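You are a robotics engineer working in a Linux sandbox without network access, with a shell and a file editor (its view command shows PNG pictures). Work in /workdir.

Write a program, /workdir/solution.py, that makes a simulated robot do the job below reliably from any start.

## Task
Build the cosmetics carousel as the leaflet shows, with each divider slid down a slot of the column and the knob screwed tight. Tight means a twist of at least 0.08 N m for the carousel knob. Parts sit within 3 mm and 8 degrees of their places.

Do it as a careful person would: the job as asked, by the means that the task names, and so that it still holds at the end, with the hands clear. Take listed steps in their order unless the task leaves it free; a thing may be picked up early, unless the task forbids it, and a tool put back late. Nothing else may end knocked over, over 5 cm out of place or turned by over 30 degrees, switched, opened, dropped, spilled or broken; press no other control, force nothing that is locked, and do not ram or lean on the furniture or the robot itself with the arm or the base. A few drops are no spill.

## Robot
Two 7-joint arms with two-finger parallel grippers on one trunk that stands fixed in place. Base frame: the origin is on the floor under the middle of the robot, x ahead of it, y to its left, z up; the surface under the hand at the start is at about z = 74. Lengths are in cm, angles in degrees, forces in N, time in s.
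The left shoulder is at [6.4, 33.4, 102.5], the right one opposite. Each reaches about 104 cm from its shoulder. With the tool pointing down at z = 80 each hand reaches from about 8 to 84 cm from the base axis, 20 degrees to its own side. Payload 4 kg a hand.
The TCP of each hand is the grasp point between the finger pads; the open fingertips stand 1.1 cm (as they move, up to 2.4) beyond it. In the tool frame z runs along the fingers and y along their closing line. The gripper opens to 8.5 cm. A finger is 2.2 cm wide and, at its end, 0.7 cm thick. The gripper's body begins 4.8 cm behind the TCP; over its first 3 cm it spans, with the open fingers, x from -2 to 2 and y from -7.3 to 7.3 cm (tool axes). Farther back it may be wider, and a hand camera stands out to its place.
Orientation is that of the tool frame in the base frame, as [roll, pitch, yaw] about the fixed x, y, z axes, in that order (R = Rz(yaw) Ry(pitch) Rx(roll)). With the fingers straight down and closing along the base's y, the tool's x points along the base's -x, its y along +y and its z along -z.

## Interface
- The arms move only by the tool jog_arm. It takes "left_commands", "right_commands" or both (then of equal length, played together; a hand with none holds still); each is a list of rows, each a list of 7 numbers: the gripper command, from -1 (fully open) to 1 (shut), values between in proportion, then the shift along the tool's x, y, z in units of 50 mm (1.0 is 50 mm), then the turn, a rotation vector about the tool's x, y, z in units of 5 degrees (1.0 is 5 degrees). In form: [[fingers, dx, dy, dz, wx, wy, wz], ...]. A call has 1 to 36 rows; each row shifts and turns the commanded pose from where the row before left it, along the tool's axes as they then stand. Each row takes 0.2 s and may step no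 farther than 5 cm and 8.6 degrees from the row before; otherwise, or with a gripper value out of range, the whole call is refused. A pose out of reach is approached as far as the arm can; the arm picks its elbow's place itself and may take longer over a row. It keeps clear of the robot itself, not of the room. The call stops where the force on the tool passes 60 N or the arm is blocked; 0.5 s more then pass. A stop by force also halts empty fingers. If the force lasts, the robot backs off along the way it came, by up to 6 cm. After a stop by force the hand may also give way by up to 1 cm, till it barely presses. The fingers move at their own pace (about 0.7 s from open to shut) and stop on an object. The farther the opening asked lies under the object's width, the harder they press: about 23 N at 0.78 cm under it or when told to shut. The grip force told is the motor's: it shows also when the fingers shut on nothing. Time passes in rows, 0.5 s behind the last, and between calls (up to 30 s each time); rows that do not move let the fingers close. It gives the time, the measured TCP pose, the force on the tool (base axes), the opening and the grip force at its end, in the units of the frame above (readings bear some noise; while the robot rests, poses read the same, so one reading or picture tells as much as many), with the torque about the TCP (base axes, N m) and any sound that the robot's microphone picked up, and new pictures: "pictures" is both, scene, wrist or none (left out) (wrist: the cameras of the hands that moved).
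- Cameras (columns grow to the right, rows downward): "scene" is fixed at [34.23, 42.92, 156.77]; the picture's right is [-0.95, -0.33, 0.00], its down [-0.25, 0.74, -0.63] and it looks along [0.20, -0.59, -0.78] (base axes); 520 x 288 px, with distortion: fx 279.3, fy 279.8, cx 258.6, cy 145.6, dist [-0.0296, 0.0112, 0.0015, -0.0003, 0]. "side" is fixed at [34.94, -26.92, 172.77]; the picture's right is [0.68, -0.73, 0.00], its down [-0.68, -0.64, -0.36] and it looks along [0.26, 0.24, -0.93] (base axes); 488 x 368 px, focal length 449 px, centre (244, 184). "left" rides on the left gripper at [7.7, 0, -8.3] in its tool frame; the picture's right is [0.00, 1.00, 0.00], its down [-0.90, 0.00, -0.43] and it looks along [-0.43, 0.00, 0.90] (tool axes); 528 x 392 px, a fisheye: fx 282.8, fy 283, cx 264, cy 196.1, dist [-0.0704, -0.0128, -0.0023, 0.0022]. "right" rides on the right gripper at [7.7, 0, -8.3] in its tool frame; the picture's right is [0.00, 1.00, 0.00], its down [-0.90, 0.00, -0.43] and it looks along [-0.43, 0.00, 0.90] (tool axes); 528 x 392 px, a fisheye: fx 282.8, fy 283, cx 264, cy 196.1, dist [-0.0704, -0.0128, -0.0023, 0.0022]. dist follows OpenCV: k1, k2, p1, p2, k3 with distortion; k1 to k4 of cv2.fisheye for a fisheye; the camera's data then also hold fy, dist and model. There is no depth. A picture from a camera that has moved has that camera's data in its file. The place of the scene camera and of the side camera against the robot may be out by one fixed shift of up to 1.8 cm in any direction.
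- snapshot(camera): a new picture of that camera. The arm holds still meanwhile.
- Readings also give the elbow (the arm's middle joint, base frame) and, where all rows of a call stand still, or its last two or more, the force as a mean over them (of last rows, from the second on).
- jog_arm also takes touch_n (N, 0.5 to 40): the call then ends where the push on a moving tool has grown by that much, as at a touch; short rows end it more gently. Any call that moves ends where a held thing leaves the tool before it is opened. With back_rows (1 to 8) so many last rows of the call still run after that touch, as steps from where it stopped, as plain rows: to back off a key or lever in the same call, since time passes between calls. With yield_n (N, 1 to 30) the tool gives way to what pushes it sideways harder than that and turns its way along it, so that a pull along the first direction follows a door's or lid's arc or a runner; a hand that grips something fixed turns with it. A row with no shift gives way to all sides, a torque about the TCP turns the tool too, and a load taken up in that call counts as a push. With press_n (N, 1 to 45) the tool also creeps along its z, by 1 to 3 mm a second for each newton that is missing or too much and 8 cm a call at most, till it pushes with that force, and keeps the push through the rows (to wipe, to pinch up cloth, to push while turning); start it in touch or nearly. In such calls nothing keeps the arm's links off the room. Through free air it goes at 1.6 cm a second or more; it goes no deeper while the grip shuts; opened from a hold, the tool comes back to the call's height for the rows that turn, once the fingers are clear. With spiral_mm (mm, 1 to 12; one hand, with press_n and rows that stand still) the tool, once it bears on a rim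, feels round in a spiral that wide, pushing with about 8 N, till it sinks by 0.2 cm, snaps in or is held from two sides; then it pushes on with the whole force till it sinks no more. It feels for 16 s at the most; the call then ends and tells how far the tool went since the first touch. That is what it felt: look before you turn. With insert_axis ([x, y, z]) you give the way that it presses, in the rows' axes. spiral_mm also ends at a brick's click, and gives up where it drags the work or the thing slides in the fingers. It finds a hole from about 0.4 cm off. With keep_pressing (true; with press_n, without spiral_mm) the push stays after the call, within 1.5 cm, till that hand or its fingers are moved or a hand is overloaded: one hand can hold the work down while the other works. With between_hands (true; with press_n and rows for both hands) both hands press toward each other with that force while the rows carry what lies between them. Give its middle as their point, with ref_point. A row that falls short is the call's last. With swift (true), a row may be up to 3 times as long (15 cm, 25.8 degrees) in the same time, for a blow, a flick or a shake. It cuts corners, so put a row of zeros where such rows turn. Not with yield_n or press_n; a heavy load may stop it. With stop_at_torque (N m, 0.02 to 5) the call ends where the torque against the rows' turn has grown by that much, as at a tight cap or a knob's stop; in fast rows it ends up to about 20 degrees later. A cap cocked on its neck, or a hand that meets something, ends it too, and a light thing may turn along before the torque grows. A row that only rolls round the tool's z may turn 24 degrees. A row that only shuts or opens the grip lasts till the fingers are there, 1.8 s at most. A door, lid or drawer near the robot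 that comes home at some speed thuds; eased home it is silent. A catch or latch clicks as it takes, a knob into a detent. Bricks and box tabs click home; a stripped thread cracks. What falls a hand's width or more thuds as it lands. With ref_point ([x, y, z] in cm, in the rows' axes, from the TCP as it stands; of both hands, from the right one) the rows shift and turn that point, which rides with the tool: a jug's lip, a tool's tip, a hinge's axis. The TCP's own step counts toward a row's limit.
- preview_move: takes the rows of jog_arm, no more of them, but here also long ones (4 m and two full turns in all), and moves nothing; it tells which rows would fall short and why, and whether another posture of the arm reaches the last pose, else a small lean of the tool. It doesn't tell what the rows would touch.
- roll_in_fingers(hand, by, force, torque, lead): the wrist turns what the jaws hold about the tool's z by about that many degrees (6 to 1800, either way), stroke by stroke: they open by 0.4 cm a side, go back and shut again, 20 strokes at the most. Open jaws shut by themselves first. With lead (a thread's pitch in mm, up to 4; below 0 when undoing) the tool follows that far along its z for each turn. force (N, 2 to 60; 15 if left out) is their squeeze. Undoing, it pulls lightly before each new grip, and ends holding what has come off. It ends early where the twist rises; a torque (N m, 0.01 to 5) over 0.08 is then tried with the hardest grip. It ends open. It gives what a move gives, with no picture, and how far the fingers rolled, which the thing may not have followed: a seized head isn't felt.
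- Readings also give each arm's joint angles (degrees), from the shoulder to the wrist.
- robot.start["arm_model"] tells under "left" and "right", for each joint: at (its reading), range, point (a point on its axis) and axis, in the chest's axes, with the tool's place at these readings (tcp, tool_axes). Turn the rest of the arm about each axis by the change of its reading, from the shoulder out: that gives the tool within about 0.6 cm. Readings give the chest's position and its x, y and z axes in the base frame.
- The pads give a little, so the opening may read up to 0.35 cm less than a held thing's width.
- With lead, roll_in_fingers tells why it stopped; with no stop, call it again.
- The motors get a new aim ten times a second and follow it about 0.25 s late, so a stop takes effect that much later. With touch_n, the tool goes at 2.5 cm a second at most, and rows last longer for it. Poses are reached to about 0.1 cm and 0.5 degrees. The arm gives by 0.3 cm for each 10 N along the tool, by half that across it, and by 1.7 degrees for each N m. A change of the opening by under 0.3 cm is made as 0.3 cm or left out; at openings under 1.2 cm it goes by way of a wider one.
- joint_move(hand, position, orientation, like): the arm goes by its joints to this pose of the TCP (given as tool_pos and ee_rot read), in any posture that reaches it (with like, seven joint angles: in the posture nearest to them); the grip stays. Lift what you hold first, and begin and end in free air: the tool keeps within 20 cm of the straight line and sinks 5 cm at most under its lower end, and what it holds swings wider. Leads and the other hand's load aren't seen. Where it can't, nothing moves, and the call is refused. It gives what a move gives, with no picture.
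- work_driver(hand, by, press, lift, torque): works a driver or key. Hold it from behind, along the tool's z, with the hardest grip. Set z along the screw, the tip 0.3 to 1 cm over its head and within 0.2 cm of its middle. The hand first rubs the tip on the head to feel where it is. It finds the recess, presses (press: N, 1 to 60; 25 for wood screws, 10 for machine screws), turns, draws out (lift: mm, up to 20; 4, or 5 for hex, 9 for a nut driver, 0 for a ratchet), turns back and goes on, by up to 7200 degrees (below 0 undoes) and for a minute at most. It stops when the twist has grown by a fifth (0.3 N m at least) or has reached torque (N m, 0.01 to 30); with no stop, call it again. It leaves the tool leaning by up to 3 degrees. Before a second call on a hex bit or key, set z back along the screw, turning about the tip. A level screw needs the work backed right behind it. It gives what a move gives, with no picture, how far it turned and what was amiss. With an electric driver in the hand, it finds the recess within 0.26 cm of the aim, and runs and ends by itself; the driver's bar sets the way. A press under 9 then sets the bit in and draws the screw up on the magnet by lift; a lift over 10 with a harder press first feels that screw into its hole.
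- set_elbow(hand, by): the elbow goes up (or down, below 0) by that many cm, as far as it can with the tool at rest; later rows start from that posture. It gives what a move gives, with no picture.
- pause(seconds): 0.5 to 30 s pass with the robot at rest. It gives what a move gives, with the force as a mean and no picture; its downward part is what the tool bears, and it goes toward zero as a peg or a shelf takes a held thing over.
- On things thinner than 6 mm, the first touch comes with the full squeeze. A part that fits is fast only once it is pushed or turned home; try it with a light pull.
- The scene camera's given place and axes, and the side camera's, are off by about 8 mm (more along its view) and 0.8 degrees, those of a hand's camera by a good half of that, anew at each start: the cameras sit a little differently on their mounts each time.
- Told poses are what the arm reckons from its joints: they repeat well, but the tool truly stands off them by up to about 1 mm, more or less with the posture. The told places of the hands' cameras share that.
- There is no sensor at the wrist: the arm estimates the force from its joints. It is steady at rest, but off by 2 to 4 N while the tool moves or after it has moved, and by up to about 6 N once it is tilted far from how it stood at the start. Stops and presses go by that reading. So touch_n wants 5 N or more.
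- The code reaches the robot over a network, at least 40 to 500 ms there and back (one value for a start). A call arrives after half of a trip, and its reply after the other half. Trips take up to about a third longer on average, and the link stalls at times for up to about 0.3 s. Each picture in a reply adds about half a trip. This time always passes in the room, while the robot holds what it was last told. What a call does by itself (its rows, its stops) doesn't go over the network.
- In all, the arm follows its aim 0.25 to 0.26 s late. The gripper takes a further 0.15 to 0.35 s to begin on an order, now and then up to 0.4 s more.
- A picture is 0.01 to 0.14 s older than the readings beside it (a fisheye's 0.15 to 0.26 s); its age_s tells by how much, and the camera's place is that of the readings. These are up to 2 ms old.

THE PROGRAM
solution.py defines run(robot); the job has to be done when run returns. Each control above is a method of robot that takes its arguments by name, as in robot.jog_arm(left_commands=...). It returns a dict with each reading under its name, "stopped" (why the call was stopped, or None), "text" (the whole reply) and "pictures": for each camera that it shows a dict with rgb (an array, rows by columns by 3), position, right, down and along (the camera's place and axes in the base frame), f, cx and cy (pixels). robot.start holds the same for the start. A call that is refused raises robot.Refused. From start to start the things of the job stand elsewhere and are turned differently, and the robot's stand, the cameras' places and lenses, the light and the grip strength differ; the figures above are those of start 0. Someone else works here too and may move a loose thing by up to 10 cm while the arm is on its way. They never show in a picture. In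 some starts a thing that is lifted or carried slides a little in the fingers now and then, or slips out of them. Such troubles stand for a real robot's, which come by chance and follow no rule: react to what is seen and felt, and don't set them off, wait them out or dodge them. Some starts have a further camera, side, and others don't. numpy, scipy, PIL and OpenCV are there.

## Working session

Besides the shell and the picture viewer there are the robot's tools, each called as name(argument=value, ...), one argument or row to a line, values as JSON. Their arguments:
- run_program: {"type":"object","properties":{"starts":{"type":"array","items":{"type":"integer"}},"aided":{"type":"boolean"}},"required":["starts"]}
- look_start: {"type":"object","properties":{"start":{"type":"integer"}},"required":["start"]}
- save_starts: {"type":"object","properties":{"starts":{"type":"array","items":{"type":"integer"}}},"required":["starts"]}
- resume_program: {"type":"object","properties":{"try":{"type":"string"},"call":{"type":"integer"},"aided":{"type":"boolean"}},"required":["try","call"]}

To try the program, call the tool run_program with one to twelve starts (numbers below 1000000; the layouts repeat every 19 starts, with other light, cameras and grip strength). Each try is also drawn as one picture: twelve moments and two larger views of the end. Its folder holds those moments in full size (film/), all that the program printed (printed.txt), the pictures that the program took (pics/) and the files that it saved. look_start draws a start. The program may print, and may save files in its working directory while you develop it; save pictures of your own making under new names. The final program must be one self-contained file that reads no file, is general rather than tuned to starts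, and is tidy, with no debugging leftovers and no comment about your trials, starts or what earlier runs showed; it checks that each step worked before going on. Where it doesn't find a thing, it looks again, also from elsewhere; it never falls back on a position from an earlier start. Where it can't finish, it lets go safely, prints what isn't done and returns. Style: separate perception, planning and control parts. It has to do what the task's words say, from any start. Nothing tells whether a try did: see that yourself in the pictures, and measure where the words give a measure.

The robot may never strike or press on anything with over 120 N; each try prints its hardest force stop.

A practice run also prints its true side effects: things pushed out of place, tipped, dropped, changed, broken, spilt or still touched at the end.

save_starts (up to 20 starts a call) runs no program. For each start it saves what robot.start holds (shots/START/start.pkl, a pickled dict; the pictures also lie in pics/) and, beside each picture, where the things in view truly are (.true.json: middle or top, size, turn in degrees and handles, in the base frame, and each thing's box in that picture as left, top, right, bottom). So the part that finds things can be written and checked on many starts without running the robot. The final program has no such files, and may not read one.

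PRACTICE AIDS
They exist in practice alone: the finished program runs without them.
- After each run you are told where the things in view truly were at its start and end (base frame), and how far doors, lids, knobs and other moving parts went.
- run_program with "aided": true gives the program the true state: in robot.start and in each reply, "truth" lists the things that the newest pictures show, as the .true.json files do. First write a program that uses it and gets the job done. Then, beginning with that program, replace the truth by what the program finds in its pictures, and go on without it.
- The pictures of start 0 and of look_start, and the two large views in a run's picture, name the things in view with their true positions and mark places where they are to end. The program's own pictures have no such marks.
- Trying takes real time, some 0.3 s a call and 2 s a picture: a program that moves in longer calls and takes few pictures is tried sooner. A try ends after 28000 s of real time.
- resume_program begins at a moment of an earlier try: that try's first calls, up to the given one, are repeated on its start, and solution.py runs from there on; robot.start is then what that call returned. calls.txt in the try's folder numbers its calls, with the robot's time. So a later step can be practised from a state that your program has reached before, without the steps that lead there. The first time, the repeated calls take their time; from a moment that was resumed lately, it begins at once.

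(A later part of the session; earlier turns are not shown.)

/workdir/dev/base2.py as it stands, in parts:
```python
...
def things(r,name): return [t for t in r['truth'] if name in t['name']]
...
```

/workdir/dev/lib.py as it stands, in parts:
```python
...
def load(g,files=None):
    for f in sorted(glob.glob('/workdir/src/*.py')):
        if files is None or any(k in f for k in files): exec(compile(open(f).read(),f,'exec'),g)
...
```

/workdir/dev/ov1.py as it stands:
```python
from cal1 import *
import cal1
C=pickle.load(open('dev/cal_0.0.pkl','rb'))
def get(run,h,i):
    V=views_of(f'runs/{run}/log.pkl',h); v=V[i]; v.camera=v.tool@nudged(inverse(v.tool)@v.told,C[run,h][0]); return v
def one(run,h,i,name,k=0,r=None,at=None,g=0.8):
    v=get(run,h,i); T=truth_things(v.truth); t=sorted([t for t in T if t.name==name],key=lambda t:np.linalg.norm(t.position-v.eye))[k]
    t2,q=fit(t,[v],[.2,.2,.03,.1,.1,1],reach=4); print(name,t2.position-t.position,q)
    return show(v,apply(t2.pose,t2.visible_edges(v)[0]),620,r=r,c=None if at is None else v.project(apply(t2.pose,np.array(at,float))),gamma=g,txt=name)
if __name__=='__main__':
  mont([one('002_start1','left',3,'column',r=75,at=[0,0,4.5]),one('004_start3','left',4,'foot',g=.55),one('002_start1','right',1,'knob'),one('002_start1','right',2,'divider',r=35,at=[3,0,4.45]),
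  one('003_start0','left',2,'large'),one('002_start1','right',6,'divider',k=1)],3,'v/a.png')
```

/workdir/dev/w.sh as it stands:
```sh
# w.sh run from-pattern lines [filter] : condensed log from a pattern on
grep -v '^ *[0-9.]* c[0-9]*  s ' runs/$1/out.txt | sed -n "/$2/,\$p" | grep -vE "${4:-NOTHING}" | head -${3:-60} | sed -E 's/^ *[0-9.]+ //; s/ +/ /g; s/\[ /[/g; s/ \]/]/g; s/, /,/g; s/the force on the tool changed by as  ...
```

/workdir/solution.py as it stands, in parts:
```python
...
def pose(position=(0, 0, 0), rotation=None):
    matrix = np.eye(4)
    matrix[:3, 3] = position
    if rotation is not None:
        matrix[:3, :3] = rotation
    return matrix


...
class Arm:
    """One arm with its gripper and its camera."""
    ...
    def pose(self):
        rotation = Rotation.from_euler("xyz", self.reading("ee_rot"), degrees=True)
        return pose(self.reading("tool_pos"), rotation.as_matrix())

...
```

run_program(
  starts=[21,24,29,38,43,47],
  aided=true,
)

```text
start 21: the program ran to its end; ended at 386 s after 240 calls; force stops 0; side effects: cs knob is still touched; picture: runs/011_start21/film.png
truly, at the start (base frame, cm): thrust bearing middle [69.5, 34.5, 75.9], turned 90.0 degrees; large carousel dish middle [65.5, 20.5, 76.0], turned 90.0 degrees; slotted column middle [77.4, 28.0, 79.4], turned 161.0 degrees; pink divider middle [59.6, -15.0, 79.3], turned 180.0 degrees; pink divider middle [59.6, -21.0, 79.3], turned 180.0 degrees; pink divider middle [59.6, -27.0, 79.3], turned 180.0 degrees; pink divider middle [59.6, -33.0, 79.3], turned 180.0 degrees; small carousel dish middle [72.5, -17.5, 75.6], turned 90.0 degrees; carousel washer middle [71.5, -27.5, 75.9], turned 90.0 degrees; carousel knob middle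 [55.9, -42.9, 75.5], turned 175.0 degrees; carousel foot middle [64.0, 0.0, 81.9], turned 90.0 degrees; carousel parts board middle [66.5, 0.0, 75.3], turned -90.0 degrees
truly, at the end (base frame, cm): thrust bearing middle [44.2, 0.1, 76.0], turned 2.0 degrees; large carousel dish middle [44.3, 0.1, 77.6], turned 60.0 degrees; slotted column middle [44.3, 0.0, 81.4], turned -177.0 degrees; pink divider middle [39.9, -0.1, 81.3], turned -179.0 degrees; pink divider middle [44.5, -4.3, 81.3], turned -87.0 degrees; pink divider middle [44.1, 4.4, 81.3], turned 93.0 degrees; pink divider middle [48.7, 0.2, 81.3], turned 3.0 degrees; small carousel dish middle [44.2, 0.1, 86.6], turned 99.0 degrees; carousel washer middle [44.3, 0.0, 86.5], turned 135.0 degrees; carousel knob middle [44.3, 0.1, 89.0], turned 174.0 degrees; carousel foot middle [44.3, 0.1, 81.0], turned 105.0 degrees; carousel parts board middle [66.5, 0.0, 75.3], turned -90.0 degrees
ready to roll

start 24: the program ran to its end; ended at 526 s after 261 calls; force stops 0; side effects: cs knob is still touched; picture: runs/011_start24/film.png
truly, at the start (base frame, cm): thrust bearing middle [64.5, 34.5, 75.9], turned 90.0 degrees; large carousel dish middle [48.2, 43.4, 75.7], turned 116.0 degrees; slotted column middle [73.0, 24.7, 79.4], turned 36.0 degrees; pink divider middle [54.6, -15.0, 79.3], turned -180.0 degrees; pink divider middle [54.6, -21.0, 79.3], turned -180.0 degrees; pink divider middle [54.6, -27.0, 79.3], turned -180.0 degrees; pink divider middle [54.6, -33.0, 79.3], turned -180.0 degrees; small carousel dish middle [72.6, -38.8, 75.6], turned -1.0 degrees; carousel washer middle [66.5, -27.5, 75.9], turned 90.0 degrees; carousel knob middle [40.5, -33.5,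 75.4], turned 32.0 degrees; carousel foot middle [59.0, 0.0, 81.9], turned 90.0 degrees; carousel parts board middle [61.5, 0.0, 75.3], turned -90.0 degrees; carousel leaflet middle [88.2, 0.6, 87.3], turned -94.0 degrees
truly, at the end (base frame, cm): thrust bearing middle [39.0, -0.1, 76.0], turned 78.0 degrees; large carousel dish middle [39.1, 0.0, 77.6], turned -6.0 degrees; slotted column middle [39.0, 0.0, 81.4], turned -89.0 degrees; pink divider middle [38.9, 4.3, 81.3], turned 90.0 degrees; pink divider middle [34.6, 0.0, 81.3], turned -180.0 degrees; pink divider middle [39.0, -4.4, 81.3], turned -89.0 degrees; pink divider middle [43.4, 0.1, 81.3], turned 1.0 degrees; small carousel dish middle [39.1, 0.0, 86.6], turned 58.0 degrees; carousel washer middle [39.0, 0.0, 86.5], turned 126.0 degrees; carousel knob middle [39.0, 0.0, 89.0], turned -104.0 degrees; carousel foot middle [39.0, 0.0, 81.0], turned 106.0 degrees; carousel parts board middle [61.5, 0.0, 75.3], turned -90.0 degrees
ready to roll

start 29: the program ran to its end; ended at 920 s after 463 calls; force stops 0; side effects: none; picture: runs/011_start29/film.png
truly, at the start (base frame, cm): thrust bearing middle [64.5, 24.5, 75.9], turned 90.0 degrees; large carousel dish middle [48.8, 22.9, 76.0], turned -123.0 degrees; slotted column middle [78.3, 9.5, 78.6], turned 90.0 degrees; pink divider middle [54.6, -25.0, 79.3], turned -180.0 degrees; pink divider middle [54.6, -31.0, 79.3], turned -180.0 degrees; pink divider middle [54.6, -37.0, 79.3], turned -180.0 degrees; pink divider middle [54.6, -43.0, 79.3], turned -180.0 degrees; small carousel dish middle [56.5, -52.2, 75.3], turned -122.0 degrees; carousel washer middle [66.5, -37.5, 75.9], turned 90.0 degrees; carousel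 knob middle [74.5, -19.4, 76.4], turned -19.0 degrees; carousel foot middle [59.0, -10.0, 81.9], turned 90.0 degrees; carousel parts board middle [61.5, -10.0, 75.3], turned -90.0 degrees
truly, at the end (base frame, cm): thrust bearing middle [39.1, -0.1, 76.0], turned 76.0 degrees; large carousel dish middle [39.1, -0.1, 77.6], turned -163.0 degrees; slotted column middle [39.0, 0.0, 81.4], turned -178.0 degrees; pink divider middle [34.7, 0.0, 81.3], turned 179.0 degrees; pink divider middle [38.9, 4.4, 81.3], turned 94.0 degrees; pink divider middle [39.3, -4.4, 81.3], turned -87.0 degrees; pink divider middle [43.4, 0.2, 81.3], turned 1.0 degrees; small carousel dish middle [39.0, 0.0, 86.6], turned -28.0 degrees; carousel washer middle [39.1, 0.0, 86.5], turned 135.0 degrees; carousel knob middle [74.5, -19.4, 76.4], turned -19.0 degrees; blue t-shirt middle [58.3, -70.5, 77.2], its own corners (two of the hem, then the upper outer ends) [[50.4, -71.0, 74.1], [57.6, -70.2, 74.1], [63.3, -80.4, 74.1], [52.8, -62.9, 74.1]], the middle of its top edge [66.7, -72.8, 74.5], 21% lying open
Not done: washer, knob (gave up on the washer: the left arm fell short of a pose).

start 38: the program ran to its end; ended at 269 s after 156 calls; force stops 0; side effects: none; picture: runs/011_start38/film.png
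truly, at the start (base frame, cm): thrust bearing middle [64.5, 24.5, 75.9], turned 90.0 degrees; large carousel dish middle [60.5, 10.5, 76.0], turned 90.0 degrees; slotted column middle [41.8, -4.6, 75.8], turned 22.0 degrees; pink divider middle [54.6, -25.0, 79.3], turned -180.0 degrees; pink divider middle [54.6, -31.0, 79.3], turned -180.0 degrees; pink divider middle [54.6, -37.0, 79.3], turned -180.0 degrees; pink divider middle [54.6, -43.0, 79.3], turned -180.0 degrees; small carousel dish middle [67.5, -27.5, 75.6], turned 90.0 degrees; carousel washer middle [66.5, -37.5, 75.9], turned 90.0 degrees; carousel knob middle [72.0, -18.0, 76.4], turned 110.0 degrees; carousel foot middle [59.0, -10.0, 81.9], turned 90.0 degrees; carousel parts board middle [61.5, -10.0, 75.3], turned -90.0 degrees; blue t-shirt middle [58.3, -70.5, 77.2], its own corners (two of the hem, then the upper outer ends) [[50.4, -71.0, 74.1], [57.6, -70.2, 74.1], [63.3, -80.4, 74.1], [52.8, -62.9, 74.1]], the middle of its top edge [66.7, -72.8, 74.5], 21% lying open
truly, at the end (base frame, cm): thrust bearing middle [37.6, 12.1, 76.0], turned 163.0 degrees; large carousel dish middle [60.5, 10.5, 76.0], turned 90.0 degrees; slotted column middle [41.8, -4.6, 75.8], turned 22.0 degrees; pink divider middle [54.6, -25.0, 79.3], turned -180.0 degrees; pink divider middle [54.6, -31.0, 79.3], turned -180.0 degrees; pink divider middle [54.6, -37.0, 79.3], turned -180.0 degrees; pink divider middle [54.6, -43.0, 79.3], turned -180.0 degrees; small carousel dish middle [67.5, -27.5, 75.6], turned 90.0 degrees; carousel washer middle [66.5, -37.5, 75.9], turned 90.0 degrees; carousel knob middle [72.0, -18.0, 76.4], turned 110.0 degrees; blue t-shirt middle [58.3, -70.5, 77.2], its own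 corners (two of the hem, then the upper outer ends) [[50.4, -71.0, 74.1], [57.6, -70.2, 74.1], [63.3, -80.4, 74.1], [52.8, -62.9, 74.1]], the middle of its top edge [66.7, -72.8, 74.5], 21% lying open
Not done: bearing, large dish, column, divider 1, divider 2, divider 3, divider 4, small dish, washer, knob (gave up on the bearing: the bearing isn't to be found).

start 43: the program ran to its end; ended at 500 s after 276 calls; force stops 0; side effects: none; picture: runs/011_start43/film.png
truly, at the start (base frame, cm): thrust bearing middle [64.5, 34.5, 75.9], turned 90.0 degrees; large carousel dish middle [48.2, 43.4, 75.7], turned 116.0 degrees; slotted column middle [73.0, 24.7, 79.4], turned 36.0 degrees; pink divider middle [54.6, -15.0, 79.3], turned -180.0 degrees; pink divider middle [54.6, -21.0, 79.3], turned -180.0 degrees; pink divider middle [54.6, -27.0, 79.3], turned -180.0 degrees; pink divider middle [54.6, -33.0, 79.3], turned -180.0 degrees; small carousel dish middle [72.6, -38.8, 75.6], turned -1.0 degrees; carousel washer middle [66.5, -27.5, 75.9], turned 90.0 degrees; carousel knob middle [40.5, -33.5, 75.4], turned 32.0 degrees; carousel foot middle [59.0, 0.0, 81.9], turned 90.0 degrees; carousel parts board middle [61.5, 0.0, 75.3], turned -90.0 degrees
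truly, at the end (base frame, cm): thrust bearing middle [39.0, 0.0, 76.0], turned 67.0 degrees; large carousel dish middle [39.0, 0.0, 77.6], turned -7.0 degrees; slotted column middle [39.0, 0.0, 81.4], turned -88.0 degrees; pink divider middle [38.9, 4.4, 81.3], turned 91.0 degrees; pink divider middle [39.1, -4.4, 81.3], turned -89.0 degrees; pink divider middle [34.7, -0.1, 81.3], turned -179.0 degrees; pink divider middle [43.4, 0.2, 81.3], turned 2.0 degrees; small carousel dish middle [39.0, 0.1, 86.6], turned 57.0 degrees; carousel washer middle [39.1, 0.1, 86.5], turned 135.0 degrees; carousel knob middle [41.8, 22.3, 75.5], turned 128.0 degrees; blue t-shirt middle [58.3, -60.5, 77.2], its own corners (two of the hem, then the upper outer ends) [[50.4, -61.0, 74.1], [57.6, -60.2, 74.1], [63.3, -70.4, 74.1], [52.8, -52.9, 74.1]], the middle of its top edge [66.7, -62.8, 74.5], 21% lying open
Not done: knob (gave up on the knob: the right arm fell short of a pose).

start 47: the program ran to its end; ended at 323 s after 201 calls; force stops 0; side effects: none; picture: runs/011_start47/film.png
truly, at the start (base frame, cm): thrust bearing middle [74.5, 24.5, 75.9], turned 90.0 degrees; large carousel dish middle [60.8, 8.6, 76.0], turned -85.0 degrees; slotted column middle [60.8, 26.3, 79.4], turned 63.0 degrees; pink divider middle [64.6, -25.0, 79.3], turned -180.0 degrees; pink divider middle [64.6, -31.0, 79.3], turned -180.0 degrees; pink divider middle [64.6, -37.0, 79.3], turned -180.0 degrees; pink divider middle [64.6, -43.0, 79.3], turned -180.0 degrees; small carousel dish middle [77.5, -27.5, 75.6], turned 90.0 degrees; carousel washer middle [76.5, -37.5, 75.9], turned 90.0 degrees; carousel knob middle [51.1, -46.6, 75.5], turned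 89.0 degrees; blue t-shirt middle [68.3, -70.5, 77.2], its own corners (two of the hem, then the upper outer ends) [[60.4, -71.0, 74.1], [67.6, -70.2, 74.1], [73.3, -80.4, 74.1], [62.8, -62.9, 74.1]], the middle of its top edge [76.7, -72.8, 74.5], 21% lying open
truly, at the end (base frame, cm): thrust bearing middle [40.0, -1.5, 76.0], turned -135.0 degrees; large carousel dish middle [39.9, -1.5, 77.6], turned -91.0 degrees; slotted column middle [39.9, -1.6, 81.4], turned -2.0 degrees; pink divider middle [35.5, -1.5, 81.3], turned 179.0 degrees; pink divider middle [49.8, 27.6, 74.3], turned -89.0 degrees; pink divider middle [64.6, -37.0, 79.3], turned -180.0 degrees; pink divider middle [64.6, -43.0, 79.3], turned -180.0 degrees; small carousel dish middle [77.5, -27.5, 75.6], turned 90.0 degrees; carousel washer middle [76.5, -37.5, 75.9], turned 90.0 degrees; carousel knob middle [51.1, -46.6, 75.5], turned 89.0 degrees; blue t-shirt middle [68.3, -70.5, 77.2], its own corners (two of the hem, then the upper outer ends) [[60.4, -71.0, 74.1], [67.6, -70.2, 74.1], [73.3, -80.4, 74.1], [62.8, -62.9, 74.1]], the middle of its top edge [76.7, -72.8, 74.5], 21% lying open
Not done: divider 2, divider 3, divider 4, small dish, washer, knob (gave up on the divider 2: something is in the way of the divider 2).
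```

```bash
cd /workdir; for s in 21 24 29 38 43 47; do echo "== $s"; grep -E 'TROUBLE|HUNT|CRASH|END|REFUSED|spiral' runs/011_start$s/out.txt | sed -E 's/^ *[0-9.]+ //; s/\{.*//' | cut -c1-100 | uniq -f1 -c | head -24; done
```

```text
== 21
      1 c240 END real 941
== 24
      1 c261 END real 1187
== 29
      1 c14 TROUBLE the right arm fell short of a pose
      2 c99 TROUBLE the column didn't go in
      1 c130 TROUBLE the column isn't where it was
      1 c132 HUNT column
      1 c176 TROUBLE the divider 1 didn't go in
      1 c186   . jog_ r 3 
      1 c202 TROUBLE the divider 2 slipped out of the fingers
      1 c205 HUNT divider 2
      1 c221 TROUBLE the divider 2 slipped out of the fingers
      1 c224 HUNT divider 2
      1 c245 TROUBLE the fingers missed the divider 2
      1 c273 TROUBLE the divider 2 isn't where it was
      1 c275 HUNT divider 2
      1 c299   . jog_ r 3 
      1 c343 TROUBLE the divider 4 didn't go in
      1 c400 TROUBLE the washer doesn't sit right
      1 c402 TROUBLE there is no room or reach to grip the washer
      1 c404 HUNT washer
      1 c442 TROUBLE the washer isn't where it was
      1 c444 HUNT washer
      1 c449 TROUBLE the left arm fell short of a pose
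      1 c451 HUNT washer
      1 c452 TROUBLE the left arm fell short of a pose
      1 c454 HUNT washer
== 38
      2 c46 TROUBLE the bearing didn't go in
      1 c57 TROUBLE the bearing can't be put in place as it is held
      1 c92 TROUBLE the bearing isn't where it was
      1 c94 HUNT bearing
      1 c124 TROUBLE the bearing isn't to be found
      1 c126 HUNT bearing
      1 c150 TROUBLE the bearing isn't to be found
      1 c156 END real 581
== 43
      2 c90   . jog_ l 3 
      1 c159 TROUBLE the divider 3 didn't go in
      1 c169   . jog_ l 3 
      1 c236   . jog_ r 3 
      7 c251 TROUBLE the right arm fell short of a pose
      1 c276 END real 1280
== 47
      1 c75 TROUBLE the large dish doesn't sit right
      1 c158 TROUBLE the divider 2 didn't go in
      1 c160 TROUBLE the divider 2 can't be put in place as it is held
      5 c167 TROUBLE something is in the way of the divider 2
      1 c201 END real 758
```

```bash
cd /workdir; F='look #| . jog_ . [0-9]+  \['; sh dev/w.sh 011_start38 '===== foot' 60 "$F" 200; sh dev/w.sh 011_start43 '===== knob' 32 "look #" 170
```

```text
c11 ===== foot real 95
c11 plan foot right [59.01 -9.84 88.44] [28.3 -0. 0.] final=False
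c13 . set_ l 0 {'by': 15} [44.07,50.09,100.86] F [-1.9,1.2,0.4] w 8.51 j [-4 18 28 94 -9 70 34] TEXT left hand out of reach,approached as far as the arm can: row 1
c17 id 0.51 foot [59.03 -9.83 82.02] tilt0.2 az-120 yaw0.1 TRUE [59.0,-10.0,81.9] y90.0 t0
c17 plan foot right [59.03 -9.83 88.57] [29.8 -0. 0.] final=False
c19 r 8 T [59.04,-9.87,88.51] F [1.4,1.9,-0.3] w 3.04 j [20 44 -7 70 5 65 3] 
c19 lower left -0.06 err [0.01 -0.04 -0.06]
c23 hand 0.53 [-0.05 -0.02 6.69] d[-0.06 -0.02 0.2] rot[-0. 0.3 0.] world [37.5 11.95 83.22] TRUE [37.6,11.9,83.2] y120.0 t0
c25 r 9 T [37.55,12.07,87.72] F [-1.4,1.8,-6.8] w 0.8 j [46 42 -15 78 11 61 -3] 
c25 lower left 0.03 err [-0.04 0.01 0.03]
c30 id 0.46 foot [37.51 12.15 81.09] tilt0.1 az-78 yaw-120.0 TRUE [37.6,12.0,81.0] y120.0 t0
c30 ===== bearing real 256
c30 plan bearing right [63.81 24.4 77.72] [12.8 45. -0.] final=True
c34 id 0.57 bearing [64.43 24.58 76.07] tilt0.4 az-79 yaw0.6 TRUE [64.5,24.5,75.9] y90.0 t0
c34 plan bearing right [63.76 24.46 77.76] [10.8 45. -0.] final=True
c36 r 8 T [63.73,24.45,77.75] F [0.3,0.0,1.2] w 7.33 j [67 70 28 58 21 26 -70] 
c36 lower left -0.01 err [-0.03 -0.01 -0.01]
c42 hand 0.75 [-0.72 -0.02 1.68] d[-0.04 -0.02 -0.02] rot[0.1 18.5 0.] world [42.07 10.58 89.73] TRUE [41.9,10.7,89.4] y-145.0 t1
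c42 rod True stack [37.75 12.02 81.] TRUE [37.6,12.0,81.0] y120.0 t0
c42 
c42 aim seat [37.75 12.02 76.05] rise 12.40
c44 r 10 T [37.75,11.97,89.74] F [-1.1,0.6,-1.2] w 5.17 j [7 67 -80 79 43 69 56] stopped in row 7 (right hand): TOUCH
c45 r 6 T [37.78,12.0,89.43] F [-4.4,0.3,3.0] w 5.17 j [8 67 -80 79 44 69 57] 
c45 lower left 0.35 err [-0.06 0.04 0.35]
c46 hand 0.59 [-0.76 0.01 1.81] d[-0.04 0.03 0.13] rot[0.1 -21.8 0.1] world [37.71 12.1 87.47] TRUE [37.6,12.1,87.2] y-144.0 t11
c46 TROUBLE the bearing didn't go in
c52 hand 0.74 [-0.69 -0.02 1.7] d[0.08 -0.03 -0.11] rot[-0.1 0. -0.1] world [33.2 12.09 89.86] TRUE [33.3,12.0,89.7] y50.0 t11
c52 rod True stack [37.49 12.12 81.] TRUE [37.6,12.0,81.0] y120.0 t0
c52 
c52 aim seat [37.49 12.12 76.05] rise 12.40
c54 r 10 T [36.76,12.53,88.94] F [2.0,0.8,1.6] w 5.17 j [90 53 20 76 33 72 -121] 
c54 lower left 0.05 err [0.06 -0.06 0.05]
c55 hand 0.71 [-0.67 -0.01 1.68] d[0.02 0.01 -0.02] rot[0.1 22.4 0.1] world [37.47 12.12 87.33] TRUE [37.6,12.0,87.2] y51.0 t12
c55 TROUBLE the bearing didn't go in
c57 TROUBLE the bearing can't be put in place as it is held
c61 hand 0.57 [-0.76 -0.02 1.81] d[-0.1 -0.01 0.14] rot[-0. -1.1 -0.] world [41.95 31.45 77.02] TRUE [41.9,31.4,76.9] y126.0 t12
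c63 r 8 T [42.04,31.38,76.74] F [1.1,1.3,-0.4] w 5.17 j [36 68 -43 65 38 36 15] 
c63 lower left 0.08 err [-0.01 0.02 0.08]
c68 id 0.20 bearing [42.06 31.45 74.46] tilt0.2 az-147 yaw-89.9 TRUE [42.0,31.4,74.4] y173.0 t0
c68 id 0.22 bearing [42.05 31.45 74.48] tilt0.1 az-120 yaw0.1 TRUE [42.0,31.4,74.4] y173.0 t0
c68 id 0.23 bearing [42.06 31.45 74.47] tilt0.3 az-136 yaw0.2 TRUE [42.0,31.4,74.4] y173.0 t0
c68 plan bearing left [42.63 31.45 76.45] [-0.6 -36. 0.] final=True
c70 . set_ r 0 {'by': 15} [43.76,-50.02,101.22] F [0.0,1.6,-1.8] w 7.33 j [-43 18 -25 93 9 71 16] TEXT right hand out of reach,approached as far as the arm can: row 1
c74 id 0.36 bearing [41.88 31.45 74.37] tilt0.2 az-99 yaw0.1 TRUE [42.0,31.4,74.4] y173.0 t0
c74 id 0.37 bearing [41.88 31.45 74.37] tilt0.2 az-102 yaw-0.0 TRUE [42.0,31.4,74.4] y173.0 t0
c74 id 0.37 bearing [41.88 31.45 74.37] tilt0.3 az-102 yaw-0.1 TRUE [42.0,31.4,74.4] y173.0 t0
c74 plan bearing left [42.45 31.47 76.44] [2.5 -36. -0.] final=True
c76 l 8 T [42.4,31.46,76.51] F [-2.2,1.2,2.8] w 7.33 j [12 57 19 86 -15 76 10] 
c76 lower left 0.07 err [-0.05 -0.01 0.07]
c82 hand 0.51 [0.79 -0.01 2.02] d[-0.04 -0.01 -0.01] rot[-0.1 0.1 0.1] world [29.96 12.1 89.8] TRUE [30.0,12.1,89.8] y170.0 t0
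c82 rod True stack [37.58 12.05 81.] TRUE [37.6,12.0,81.0] y120.0 t0
c82 
c82 aim seat [37.58 12.05 76.05] rise 12.40
c84 l 10 T [38.11,11.97,89.37] F [-3.7,4.3,2.7] w 5.17 j [32 44 16 82 -21 91 -10] 
c84 lower left 0.02 err [-0.03 0.05 0.02]
c85 hand 0.50 [0.79 -0.01 2.02] d[-0.01 0. 0.] rot[-0. -0.1 0.] world [37.55 11.99 87.27] TRUE [37.6,11.9,87.3] y170.0 t0
c86 l 25 T [38.12,11.97,89.22] F [-2.4,2.0,-0.1] w 5.17 j [32 45 16 82 -21 91 -10] stopped in row 3 (left hand): TOUCH
c87 l 25 T [38.13,11.99,89.23] F [-3.0,3.9,1.6] w 5.17 j [32 44 16 83 -20 90 -10] stopped in row 3 (left hand): TOUCH
c87 lower left 10.78 err [0.02 0.02 10.78]
c92 id 0.00 None TRUE [37.6,12.1,76.0] y163.0 t0
c242 ===== knob real 1174
c242 plan knob right [41.04 -34.65 76.77] [-58.3 -25. -0.] final=False
c243 r 17 [36.79,-37.32,87.74] F [-1.2,0.0,0.8] w 4.88 j [-3 30 27 111 -27 68 -12] 
c245 r 5 [41.02,-34.62,81.76] F [-1.6,-0.4,2.4] w 4.88 j [-1 39 23 108 -33 62 -14] 
c246 id 0.49 knob [40.45 -33.46 75.35] tilt89.3 az-58 yaw32.4 TRUE [40.5,-33.5,75.4] y32.0 t90
c246 id 0.49 knob [40.45 -33.46 75.35] tilt89.3 az-58 yaw32.4 TRUE [40.5,-33.5,75.4] y32.0 t90
c246 plan knob right [41.07 -34.42 76.73] [-57.6 -25. -0.] final=False
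c247 r 5 [41.1,-34.46,78.75] F [-1.7,-0.8,1.8] w 4.88 j [-2 43 21 109 -35 58 -10] 
c248 r 8 T [41.07,-34.36,76.72] F [-1.1,-0.9,2.1] w 4.88 j [-3 45 20 109 -36 56 -10] 
c248 lower left -0.01 err [0. 0.06 -0.01]
c249 r 1 [41.06,-34.35,76.72] F [-1.0,-0.8,2.2] w 2.77 j [-3 45 20 109 -36 56 -10] 
c250 r 6 [41.05,-34.43,80.24] F [-0.6,0.4,0.3] w 2.77 j [-2 41 22 108 -34 60 -12] 
c251 r 27 [40.58,22.67,94.43] F [-3.2,1.6,-2.3] w 2.77 j [94 61 31 58 34 73 -107] 
c251 TROUBLE the right arm fell short of a pose
c252 l 3 [44.07,50.0,101.06] F [1.0,0.5,-1.1] w 2.61 j [-24 17 0 93 0 70 24] 
c253 r 3 [40.62,22.56,94.4] F [-2.7,1.9,-2.3] w 2.77 j [94 61 31 58 34 73 -107] 
c254 r 8 [40.62,22.56,94.4] F [-2.7,1.9,-2.3] w 2.77 j [94 61 31 58 34 73 -107] 
c254 TROUBLE the right arm fell short of a pose
c255 l 3 [44.07,50.0,101.07] F [0.9,0.4,-1.1] w 2.61 j [-24 17 0 93 0 70 24] 
c256 r 3 [40.63,22.56,94.4] F [-2.7,1.9,-2.4] w 2.77 j [94 61 31 58 34 73 -107] 
c257 r 7 [40.63,22.56,94.4] F [-2.6,1.9,-2.4] w 2.77 j [94 61 31 58 34 73 -107] 
c257 TROUBLE the right arm fell short of a pose
c258 l 3 [44.07,50.0,101.07] F [0.8,0.4,-1.1] w 2.61 j [-24 17 0 93 0 70 24] 
c259 r 3 [40.62,22.56,94.4] F [-2.6,1.9,-2.4] w 2.77 j [94 61 31 58 34 73 -107] 
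c260 r 8 [40.62,22.56,94.4] F [-2.6,1.9,-2.3] w 2.77 j [94 61 31 58 34 73 -107] 
c260 TROUBLE the right arm fell short of a pose
c261 l 3 [44.07,50.0,101.07] F [0.9,0.4,-1.1] w 2.61 j [-24 17 0 93 0 70 24] 
c262 r 3 [40.62,22.56,94.4] F [-2.7,1.8,-2.3] w 2.77 j [94 61 31 58 34 73 -107] 
c263 r 7 [40.63,22.56,94.4] F [-2.6,1.8,-2.3] w 2.77 j [94 61 31 58 34 73 -107] 
c263 TROUBLE the right arm fell short of a pose
c264 l 3 [44.07,50.0,101.07] F [0.8,0.3,-1.1] w 2.61 j [-24 17 0 93 0 70 24] 
c265 r 3 [40.62,22.56,94.4] F [-2.6,1.8,-2.3] w 2.77 j [94 61 31 58 34 73 -107] 
```

```bash
cd /workdir; F='look #| . jog_ . [0-9]+  \[|c[0-9]+ $'; sh dev/w.sh 011_start47 '===== divider 2' 34 "$F" 170; sh dev/w.sh 011_start47 '===== large' 26 "$F|lower left" 170 | tail -16; sh dev/w.sh 011_start29 '===== washer' 70 "$F|lower left" 170
```

```text
c143 ===== divider 2 real 601
c143 plan divider 2 right [65.14 -30.98 83.86] [0.1 -0. -0.] final=True
c147 id 0.47 divider 2 [64.77 -30.96 79.54] tilt1.9 az-4 yaw-0.3 TRUE [64.6,-31.0,79.3] y-180.0 t0
c147 plan divider 2 right [65.27 -30.97 84.04] [-0.3 -0. 0.] final=True
c149 r 8 T [65.27,-30.94,84.09] F [-0.1,-0.3,0.1] w 2.6 j [-4 50 -13 70 11 62 -10] 
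c149 lower left 0.05 err [-0. 0.03 0.05]
c155 hand 0.48 [-0.78 0.01 4.91] d[-0.29 0.01 0.36] rot[0.2 -0.4 -0.6] world [39.94 -6.07 93.3] TRUE [39.9,-6.0,93.5] y-91.0 t1
c155 rod True stack [39.9 -1.54 81.] TRUE [40.0,-1.5,81.0] y120.0 t0
c155 turn column [39.9 -1.54 81.4] tilt0.0 az0 yaw88.5 TRUE [39.9,-1.6,81.4] y-1.0 t0
c155 aim seat [39.79 -5.94 81.3] rise 9.00
c157 r 10 T [39.8,-5.23,94.05] F [-0.3,-1.5,-1.8] w 0.4 j [12 29 -41 97 21 62 29] 
c157 lower left 0.03 err [0.01 -0.04 0.03]
c158 hand 0.54 [-2.99 0.02 3.4] d[-2.21 0.01 -1.52] rot[0.8 -30.7 -0.9] world [39.71 -8.19 90.63] TRUE [39.8,-5.9,89.3] y-92.0 t0
c158 TROUBLE the divider 2 didn't go in
c160 TROUBLE the divider 2 can't be put in place as it is held
c164 hand 0.40 [-3.14 0.01 2.06] d[-0.14 -0.01 -1.34] rot[1. -11.5 -0.2] world [49.71 23.68 82.03] TRUE [52.8,25.3,81.0] y-151.0 t31
c166 r 8 T [51.37,24.32,83.48] F [1.0,-0.7,1.5] w 0.4 j [72 56 14 75 46 32 -90] stopped in row 5 (right hand): TOUCH
c167 r 7 T [51.44,24.35,83.47] F [0.3,-1.4,1.8] w 0.4 j [72 56 14 75 46 33 -90] stopped in row 4 (right hand): TOUCH
c167 lower left 1.33 err [0.05 0.06 1.33]
c167 TROUBLE something is in the way of the divider 2
c171 hand 0.45 [-2.72 0.01 1.55] d[0.42 -0. -0.51] rot[-0.2 1.6 0.3] world [50.57 24.02 81.57] TRUE [54.2,24.8,80.6] y-166.0 t42
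c173 r 9 T [51.48,24.37,83.58] F [0.5,-0.4,1.2] w 0.4 j [70 55 11 74 45 34 -86] stopped in row 4 (right hand): TOUCH
c173 lower left 2.13 err [-0.03 0.06 2.13]
c173 TROUBLE something is in the way of the divider 2
c177 hand 0.44 [-2.72 0.01 1.55] d[0. -0. -0.] rot[-0. 0. -0.] world [50.53 23.92 80.94] TRUE [54.1,24.7,79.9] y-166.0 t41
c179 r 9 T [51.44,24.35,83.55] F [2.2,-0.3,1.7] w 0.4 j [70 55 11 74 44 34 -86] stopped in row 4 (right hand): TOUCH
c179 lower left 2.10 err [-0.07 0.04 2.1]
c179 TROUBLE something is in the way of the divider 2
c183 hand 0.43 [-2.72 0.01 1.55] d[0. -0. -0.] rot[0. 0. -0.] world [50.61 24.01 80.94] TRUE [54.2,24.8,79.9] y-166.0 t41
c185 r 9 T [51.42,24.35,83.57] F [1.0,-0.4,2.0] w 0.4 j [70 56 12 73 44 34 -86] stopped in row 4 (right hand): TOUCH
c185 lower left 2.12 err [-0.09 0.04 2.12]
c185 TROUBLE something is in the way of the divider 2
c189 hand 0.42 [-2.72 0.01 1.55] d[-0. 0. -0.] rot[-0. 0. -0.] world [50.56 24. 80.93] TRUE [54.1,24.7,79.9] y-166.0 t41
c191 r 9 T [51.49,24.31,83.57] F [1.6,0.7,1.4] w 0.4 j [70 55 12 74 44 33 -86] stopped in row 4 (right hand): TOUCH
c70 l 24 T [32.96,-5.89,79.85] F [-0.2,0.3,-0.8] w 0.36 j [54 40 -2 100 3 41 3] 
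c75 id 0.34 large dish [40.03 -1.47 76.59] tilt8.0 az-118 yaw-150.2 TRUE [40.0,-1.6,77.6] y-115.0 t0
c75 id 0.34 large dish [40.03 -1.47 76.59] tilt8.0 az-118 yaw-150.2 TRUE [40.0,-1.6,77.6] y-115.0 t0
c75 id 0.34 large dish [40.03 -1.47 76.59] tilt8.0 az-118 yaw-150.2 TRUE [40.0,-1.6,77.6] y-115.0 t0
c75 id 0.32 large dish [40.05 -1.46 76.53] tilt8.4 az-125 yaw-150.6 TRUE [40.0,-1.6,77.6] y-115.0 t0
c75 TROUBLE the large dish doesn't sit right
c77 plan large dish left [31.81 0.41 79.21] [-102.9 -0. 2.1] final=True
c81 id 0.27 large dish [40.04 -1.55 76.76] tilt6.9 az-169 yaw-151.6 TRUE [40.0,-1.6,77.6] y-115.0 t0
c81 id 0.30 large dish [40.06 -1.53 76.65] tilt7.6 az-162 yaw-0.1 TRUE [40.0,-1.6,77.6] y-115.0 t0
c81 id 0.38 large dish [39.94 -1.69 77.39] tilt2.5 az-148 yaw0.2 TRUE [40.0,-1.6,77.6] y-115.0 t0
c81 plan large dish left [31.51 -2.05 80.02] [-87.5 -0. 2.2] final=True
c83 l 7 T [31.52,-2.1,80.0] F [0.2,0.3,-0.1] w 2.48 j [51 36 -6 109 9 34 24] 
c89 hand 0.76 [0.06 -8.31 2.67] d[0.11 0.02 -0.26] rot[-1.3 0.8 -0.] world [44.48 5.84 90.66] TRUE [44.4,5.7,90.7] y-90.0 t2
c89 rod True stack [39.97 -1.38 81.] TRUE [40.0,-1.5,81.0] y120.0 t0
c89 aim seat [39.97 -1.38 77.6] rise 11.50
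c91 l 10 T [32.69,-5.54,90.41] F [-0.3,0.0,-1.1] w 0.48 j [55 29 -2 95 2 55 2] 
c379 ===== washer real 1691
c379 plan washer right [66.55 -37.55 77.75] [0.3 -0. 0.] final=True
c383 id 0.46 washer [66.52 -37.54 75.81] tilt0.4 az1 yaw0.0 TRUE [66.5,-37.5,75.9] y90.0 t0
c383 plan washer right [66.52 -37.54 77.8] [1. -0. 0.] final=True
c385 r 8 T [66.53,-37.57,77.79] F [0.2,1.3,0.2] w 4.89 j [-4 56 0 68 0 56 6] 
c391 hand 0.50 [-0.59 0.03 2.75] d[-0.59 0.03 0.76] rot[-0.1 -26.3 -0.] world [37.29 -2.01 88.7] TRUE [37.6,-1.6,89.6] y134.0 t3
c391 rod True stack [39.12 -0.05 81.] TRUE [39.1,0.0,81.0] y119.0 t0
c391 turn column [39.12 -0.05 81.4] tilt0.0 az0 yaw-87.5 TRUE [39.0,0.0,81.4] y-178.0 t180
c391 aim seat [39.12 -0.05 86.5] rise 1.70
c393 r 10 T [38.61,-0.55,90.03] F [-1.5,1.0,5.4] w 2.6 j [37 18 -10 124 15 12 -14] 
c394 hand 0.29 [-0.59 0.03 2.75] d[-0. 0. -0.] rot[-0. 0. -0.] world [39.12 -0.08 87.31] TRUE [39.1,0.0,88.3] y133.0 t27
c395 r 3 T [38.57,-0.62,89.26] F [-2.2,-0.8,1.1] w 2.6 j [38 19 -9 124 15 11 -15] 
c400 id 0.83 washer [39.12 -0.06 86.19] tilt0.0 az-172 yaw-135.0 TRUE [39.1,0.0,86.5] y135.0 t0
c400 id 0.83 washer [39.12 -0.06 86.19] tilt0.0 az-172 yaw-135.0 TRUE [39.1,0.0,86.5] y135.0 t0
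c400 TROUBLE the washer doesn't sit right
c402 plan washer None
c402 TROUBLE there is no room or reach to grip the washer
c404 HUNT washer
c406 . set_ r 0 {'by': 15} [44.07,-50.03,100.99] F [-1.1,0.0,1.2] w 4.89 j [-18 17 9 94 -3 70 27] TEXT right hand out of reach,approached as far as the arm can: row 1
c412 . set_ l 0 {'by': 15} [44.23,49.98,101.12] F [-0.8,0.1,-0.7] w 8.48 j [-8 17 21 94 -6 70 31] TEXT left hand out of reach,approached as far as the arm can: row 1
c414 id 0.00 None TRUE [39.1,0.0,86.5] y135.0 t0
c418 . set_ r 0 {'by': 15} [43.99,-49.94,101.06] F [-1.5,1.0,2.2] w 8.48 j [-18 16 8 94 -2 70 26] TEXT right hand out of reach,approached as far as the arm can: row 1
c424 . set_ l 0 {'by': 15} [43.87,50.02,100.94] F [-2.2,-2.0,-0.2] w 8.48 j [-7 17 23 94 -7 70 32] TEXT left hand out of reach,approached as far as the arm can: row 1
c432 . set_ r 0 {'by': 15} [44.07,-50.06,101.02] F [-0.4,-0.4,2.3] w 8.48 j [-23 17 1 93 0 70 24] TEXT right hand out of reach,approached as far as the arm can: row 1
c436 id 0.17 washer [23.83 -52.04 86.61] tilt0.2 az2 yaw-0.0 TRUE [39.1,0.0,86.5] y135.0 t0
c436 id 0.18 washer [24.56 -51.77 87.11] tilt0.4 az3 yaw-0.0 TRUE [39.1,0.0,86.5] y135.0 t0
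c436 plan washer right [24.76 -51.95 89.28] [-41.8 -12. 0.] final=True
c438 . set_ l 0 {'by': 15} [44.0,50.02,100.98] F [-0.4,-0.3,-0.9] w 8.48 j [-10 17 20 94 -6 70 31] TEXT left hand out of reach,approached as far as the arm can: row 1
c442 id 0.00 None TRUE [39.1,0.0,86.5] y135.0 t0
c442 id 0.00 None TRUE [39.1,0.0,86.5] y135.0 t0
c442 TROUBLE the washer isn't where it was
c444 HUNT washer
c446 . set_ r 0 {'by': 15} [43.99,-50.01,101.02] F [-1.7,0.4,1.6] w 4.89 j [-22 17 2 93 -1 70 25] TEXT right hand out of reach,approached as far as the arm can: row 1
c449 TROUBLE the left arm fell short of a pose
c451 HUNT washer
c452 TROUBLE the left arm fell short of a pose
c454 HUNT washer
c455 TROUBLE the left arm fell short of a pose
c457 HUNT washer
c458 TROUBLE the left arm fell short of a pose
c463 END real 2017
```

```bash
cd /workdir; ls runs/011_start29 | head; cat dev/lib.py | head -40; cat dev/ov3.py | head -30; cat dev/mont.py
```

```text
calls.txt
film
film.png
log.pkl
out.txt
pics
printed.txt
solution.py
import sys,pickle,glob,json,time,numpy as np,cv2
sys.path.insert(0,'/workdir/dev')
from mont import mont,label
np.set_printoptions(precision=3,suppress=True,linewidth=200)
def load(g,files=None):
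    for f in sorted(glob.glob('/workdir/src/*.py')):
        if files is None or any(k in f for k in files): exec(compile(open(f).read(),f,'exec'),g)
def crop(im,cx,cy,r,size=480):
    s=size/(2*r); M=np.array([[s,0,size/2-s*cx],[0,s,size/2-s*cy]]); return cv2.warpAffine(im,M,(size,size),flags=cv2.INTER_CUBIC),M
def show(view,pts,size=460,r=None,c=None,gamma=1.0,txt='',pts2=None):
    uv=view.project(pts) if len(pts) else np.zeros((0,2))
    if c is None: c=(uv.min(0)+uv.max(0))/2 if len(uv) else view.size/2
    if r is None: r=(uv.max(0)-uv.min(0)).max()/2*1.15+6 if len(uv) else 260
    im,M=crop((255*(view.rgb/255.)**gamma).astype(np.uint8),c[0],c[1],r,size)
    for P,col in ((uv,(0,255,0)),(view.project(pts2) if pts2 is not None and len(pts2) else [],(0,80,255))):
        for p in P: q=M@np.r_[p,1]; cv2.circle(im,(int(q[0]*16),int(q[1]*16)),16,col,-1,cv2.LINE_AA,4)
    return label(im,txt)
from ov1 import *
from c1 import md
def plane(v,o,ex,ey,r,size=520,g=.7,step=0.5):
    u=(np.arange(size)-size/2)*2*r/size; P=o+u[None,:,None]*ex-u[:,None,None]*ey
    im=lookup((255*(v.rgb/255.)**g).astype(np.uint8),v.project(P))
    for k in spread(r,step):
        q=int(round(size/2+k*size/2/r)); c=(0,255,0) if abs(k)<1e-6 else (255,0,0) if abs(k/step%2)<1e-6 else (0,0,255)
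        if 0<=q<size: im[q,::8]=c; im[::8,q]=c
    return im
import sys,pickle,numpy as np,cv2
def mont(ims,cols,out,scale=1.0):
    h=max(i.shape[0] for i in ims); w=max(i.shape[1] for i in ims); rows=(len(ims)+cols-1)//cols
    M=np.zeros((rows*h,cols*w,3),np.uint8)
    for k,i in enumerate(ims): M[k//cols*h:k//cols*h+i.shape[0],k%cols*w:k%cols*w+i.shape[1]]=i
    if scale!=1: M=cv2.resize(M,None,fx=scale,fy=scale,interpolation=cv2.INTER_AREA if scale<1 else cv2.INTER_CUBIC)
    cv2.imwrite(out,M[...,::-1])
def label(im,t):
    im=np.ascontiguousarray(im).copy(); cv2.putText(im,t,(4,14),0,0.5,(255,0,0),1); return im
if __name__=='__main__':
    L=pickle.load(open(sys.argv[1],'rb')); idx=eval(sys.argv[2]) if len(sys.argv)>2 else range(len(L))
    mont([label(L[i]['pictures'][L[i]['cam']]['rgb'],f"{i} {L[i]['tag']}") for i in idx],int(sys.argv[3]) if len(sys.argv)>3 else 3,'v/a.png',float(sys.argv[4]) if len(sys.argv)>4 else 1)
```

```bash
cd /workdir; cat >> dev/rec.py <<'E'
_C=open(_os.environ.get('CASES','cases.pkl'),'wb')
def _th(t): return None if t is None else (t.name,t.pose.copy())
def _case(kind,views,**k): _pk.dump(dict(kind=kind,call=_S['n'],views=[(getattr(v,'n',None),_th(v.held)) for v in views],**k),_C); _C.flush()
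def _state(s): return dict(things=[_th(t) for t in s.things.values()],built=list(s.built))
_lk=Arm.look
def _look(a): v=_lk(a); v.n=_S['p']; return v
Arm.look=_look
def _rec(obj,name,before):
    g=obj is None; f=globals()[name] if g else getattr(obj,name)
    def w(*a): before(*a); return f(*a)
    if g: globals()[name]=w
    else: setattr(obj,name,w)
_rec(None,'find_in_hand',lambda h,v,o=(),*x:_case('hand',v,held=_th(h),others=[_th(t) for t in o]))
_rec(Scene,'shows',lambda s,n,p,v:_case('shows',v,name=n,place=p.copy(),**_state(s)))
_rec(Scene,'refind',lambda s,n,v:_case('refind',v,name=n,**_state(s)))
_rec(Scene,'find_carousel',lambda s,v:_case('carousel',v,**_state(s)))
_rec(Scene,'search',lambda s,n,vol,*h:_case('search',vol.views,name=n,low=vol.low,high=vol.points[-1,-1,-1],cell=vol.cell,**_state(s)))
E
cat > dev/replay.py <<'E'
# replay.py run : replays a run's own solution against its log, with the present recorder
import sys,os,pickle
run=sys.argv[1]; d=f'/workdir/runs/{run}'; os.environ.update(OUT='/tmp/o_'+run,LOG='/dev/null',CASES=d+'/cases.pkl')
f=open(d+'/log.pkl','rb'); start=pickle.load(f)[2]
class Refused(Exception): pass
class End(BaseException): pass
class R:
    def __init__(s): s.start=start; s.Refused=Refused
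    def __getattr__(s,name):
        def g(**k):
            try: n,kk,r=pickle.load(f)
            except EOFError: raise End
            assert n==name,(n,name)
            if isinstance(r,str): raise Refused(r)
            return r
        return g
src=open(d+'/solution.py').read().split('# ---- development recorder')[0]+open('/workdir/dev/rec.py').read()
g={}; exec(compile(src,'sol','exec'),g)
try: g['run'](R())
except End: pass
E
time (for s in 21 29 38; do python3 dev/replay.py 011_start$s; done & for s in 24 43 47; do python3 dev/replay.py 011_start$s; done; wait); ls -la runs/011*/cases.pkl; tail -qn1 /tmp/o_011*
```

```text
Not done: knob (gave up on the knob: the right arm fell short of a pose).
Not done: washer, knob (gave up on the washer: the left arm fell short of a pose).
Not done: divider 2, divider 3, divider 4, small dish, washer, knob (gave up on the divider 2: something is in the way of the divider 2).
Not done: bearing, large dish, column, divider 1, divider 2, divider 3, divider 4, small dish, washer, knob (gave up on the bearing: the bearing isn't to be found).
-rw-r--r-- 1 agent agent 162688 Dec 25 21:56 runs/011_start21/cases.pkl
-rw-r--r-- 1 agent agent 178934 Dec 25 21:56 runs/011_start24/cases.pkl
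-rw-r--r-- 1 agent agent 289397 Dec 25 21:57 runs/011_start29/cases.pkl
-rw-r--r-- 1 agent agent  84764 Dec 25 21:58 runs/011_start38/cases.pkl
-rw-r--r-- 1 agent agent 169002 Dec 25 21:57 runs/011_start43/cases.pkl
-rw-r--r-- 1 agent agent 130069 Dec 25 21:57 runs/011_start47/cases.pkl
 385.9 c240  hand 0.65 [-0.04 -0.01  1.84] d[ 0.01  0.   -0.01] rot[-0. -0. -0.] world [44.25  0.06 89.04] TRUE [44.3, 0.1, 89.0] y174.0 t0
 525.7 c261  hand 0.61 [-0.04 -0.01  1.9 ] d[-0. -0. -0.] rot[ 0.   0.1 -0. ] world [39.03 -0.01 89.1 ] TRUE [39.0, 0.0, 89.0] y-104.0 t0
 919.9 c463 END real 54
 269.3 c156 END real 21
 500.4 c276 END real 29
 322.6 c201 END real 28
real	1m48.141s
user	3m16.647s
sys	0m2.208s
```

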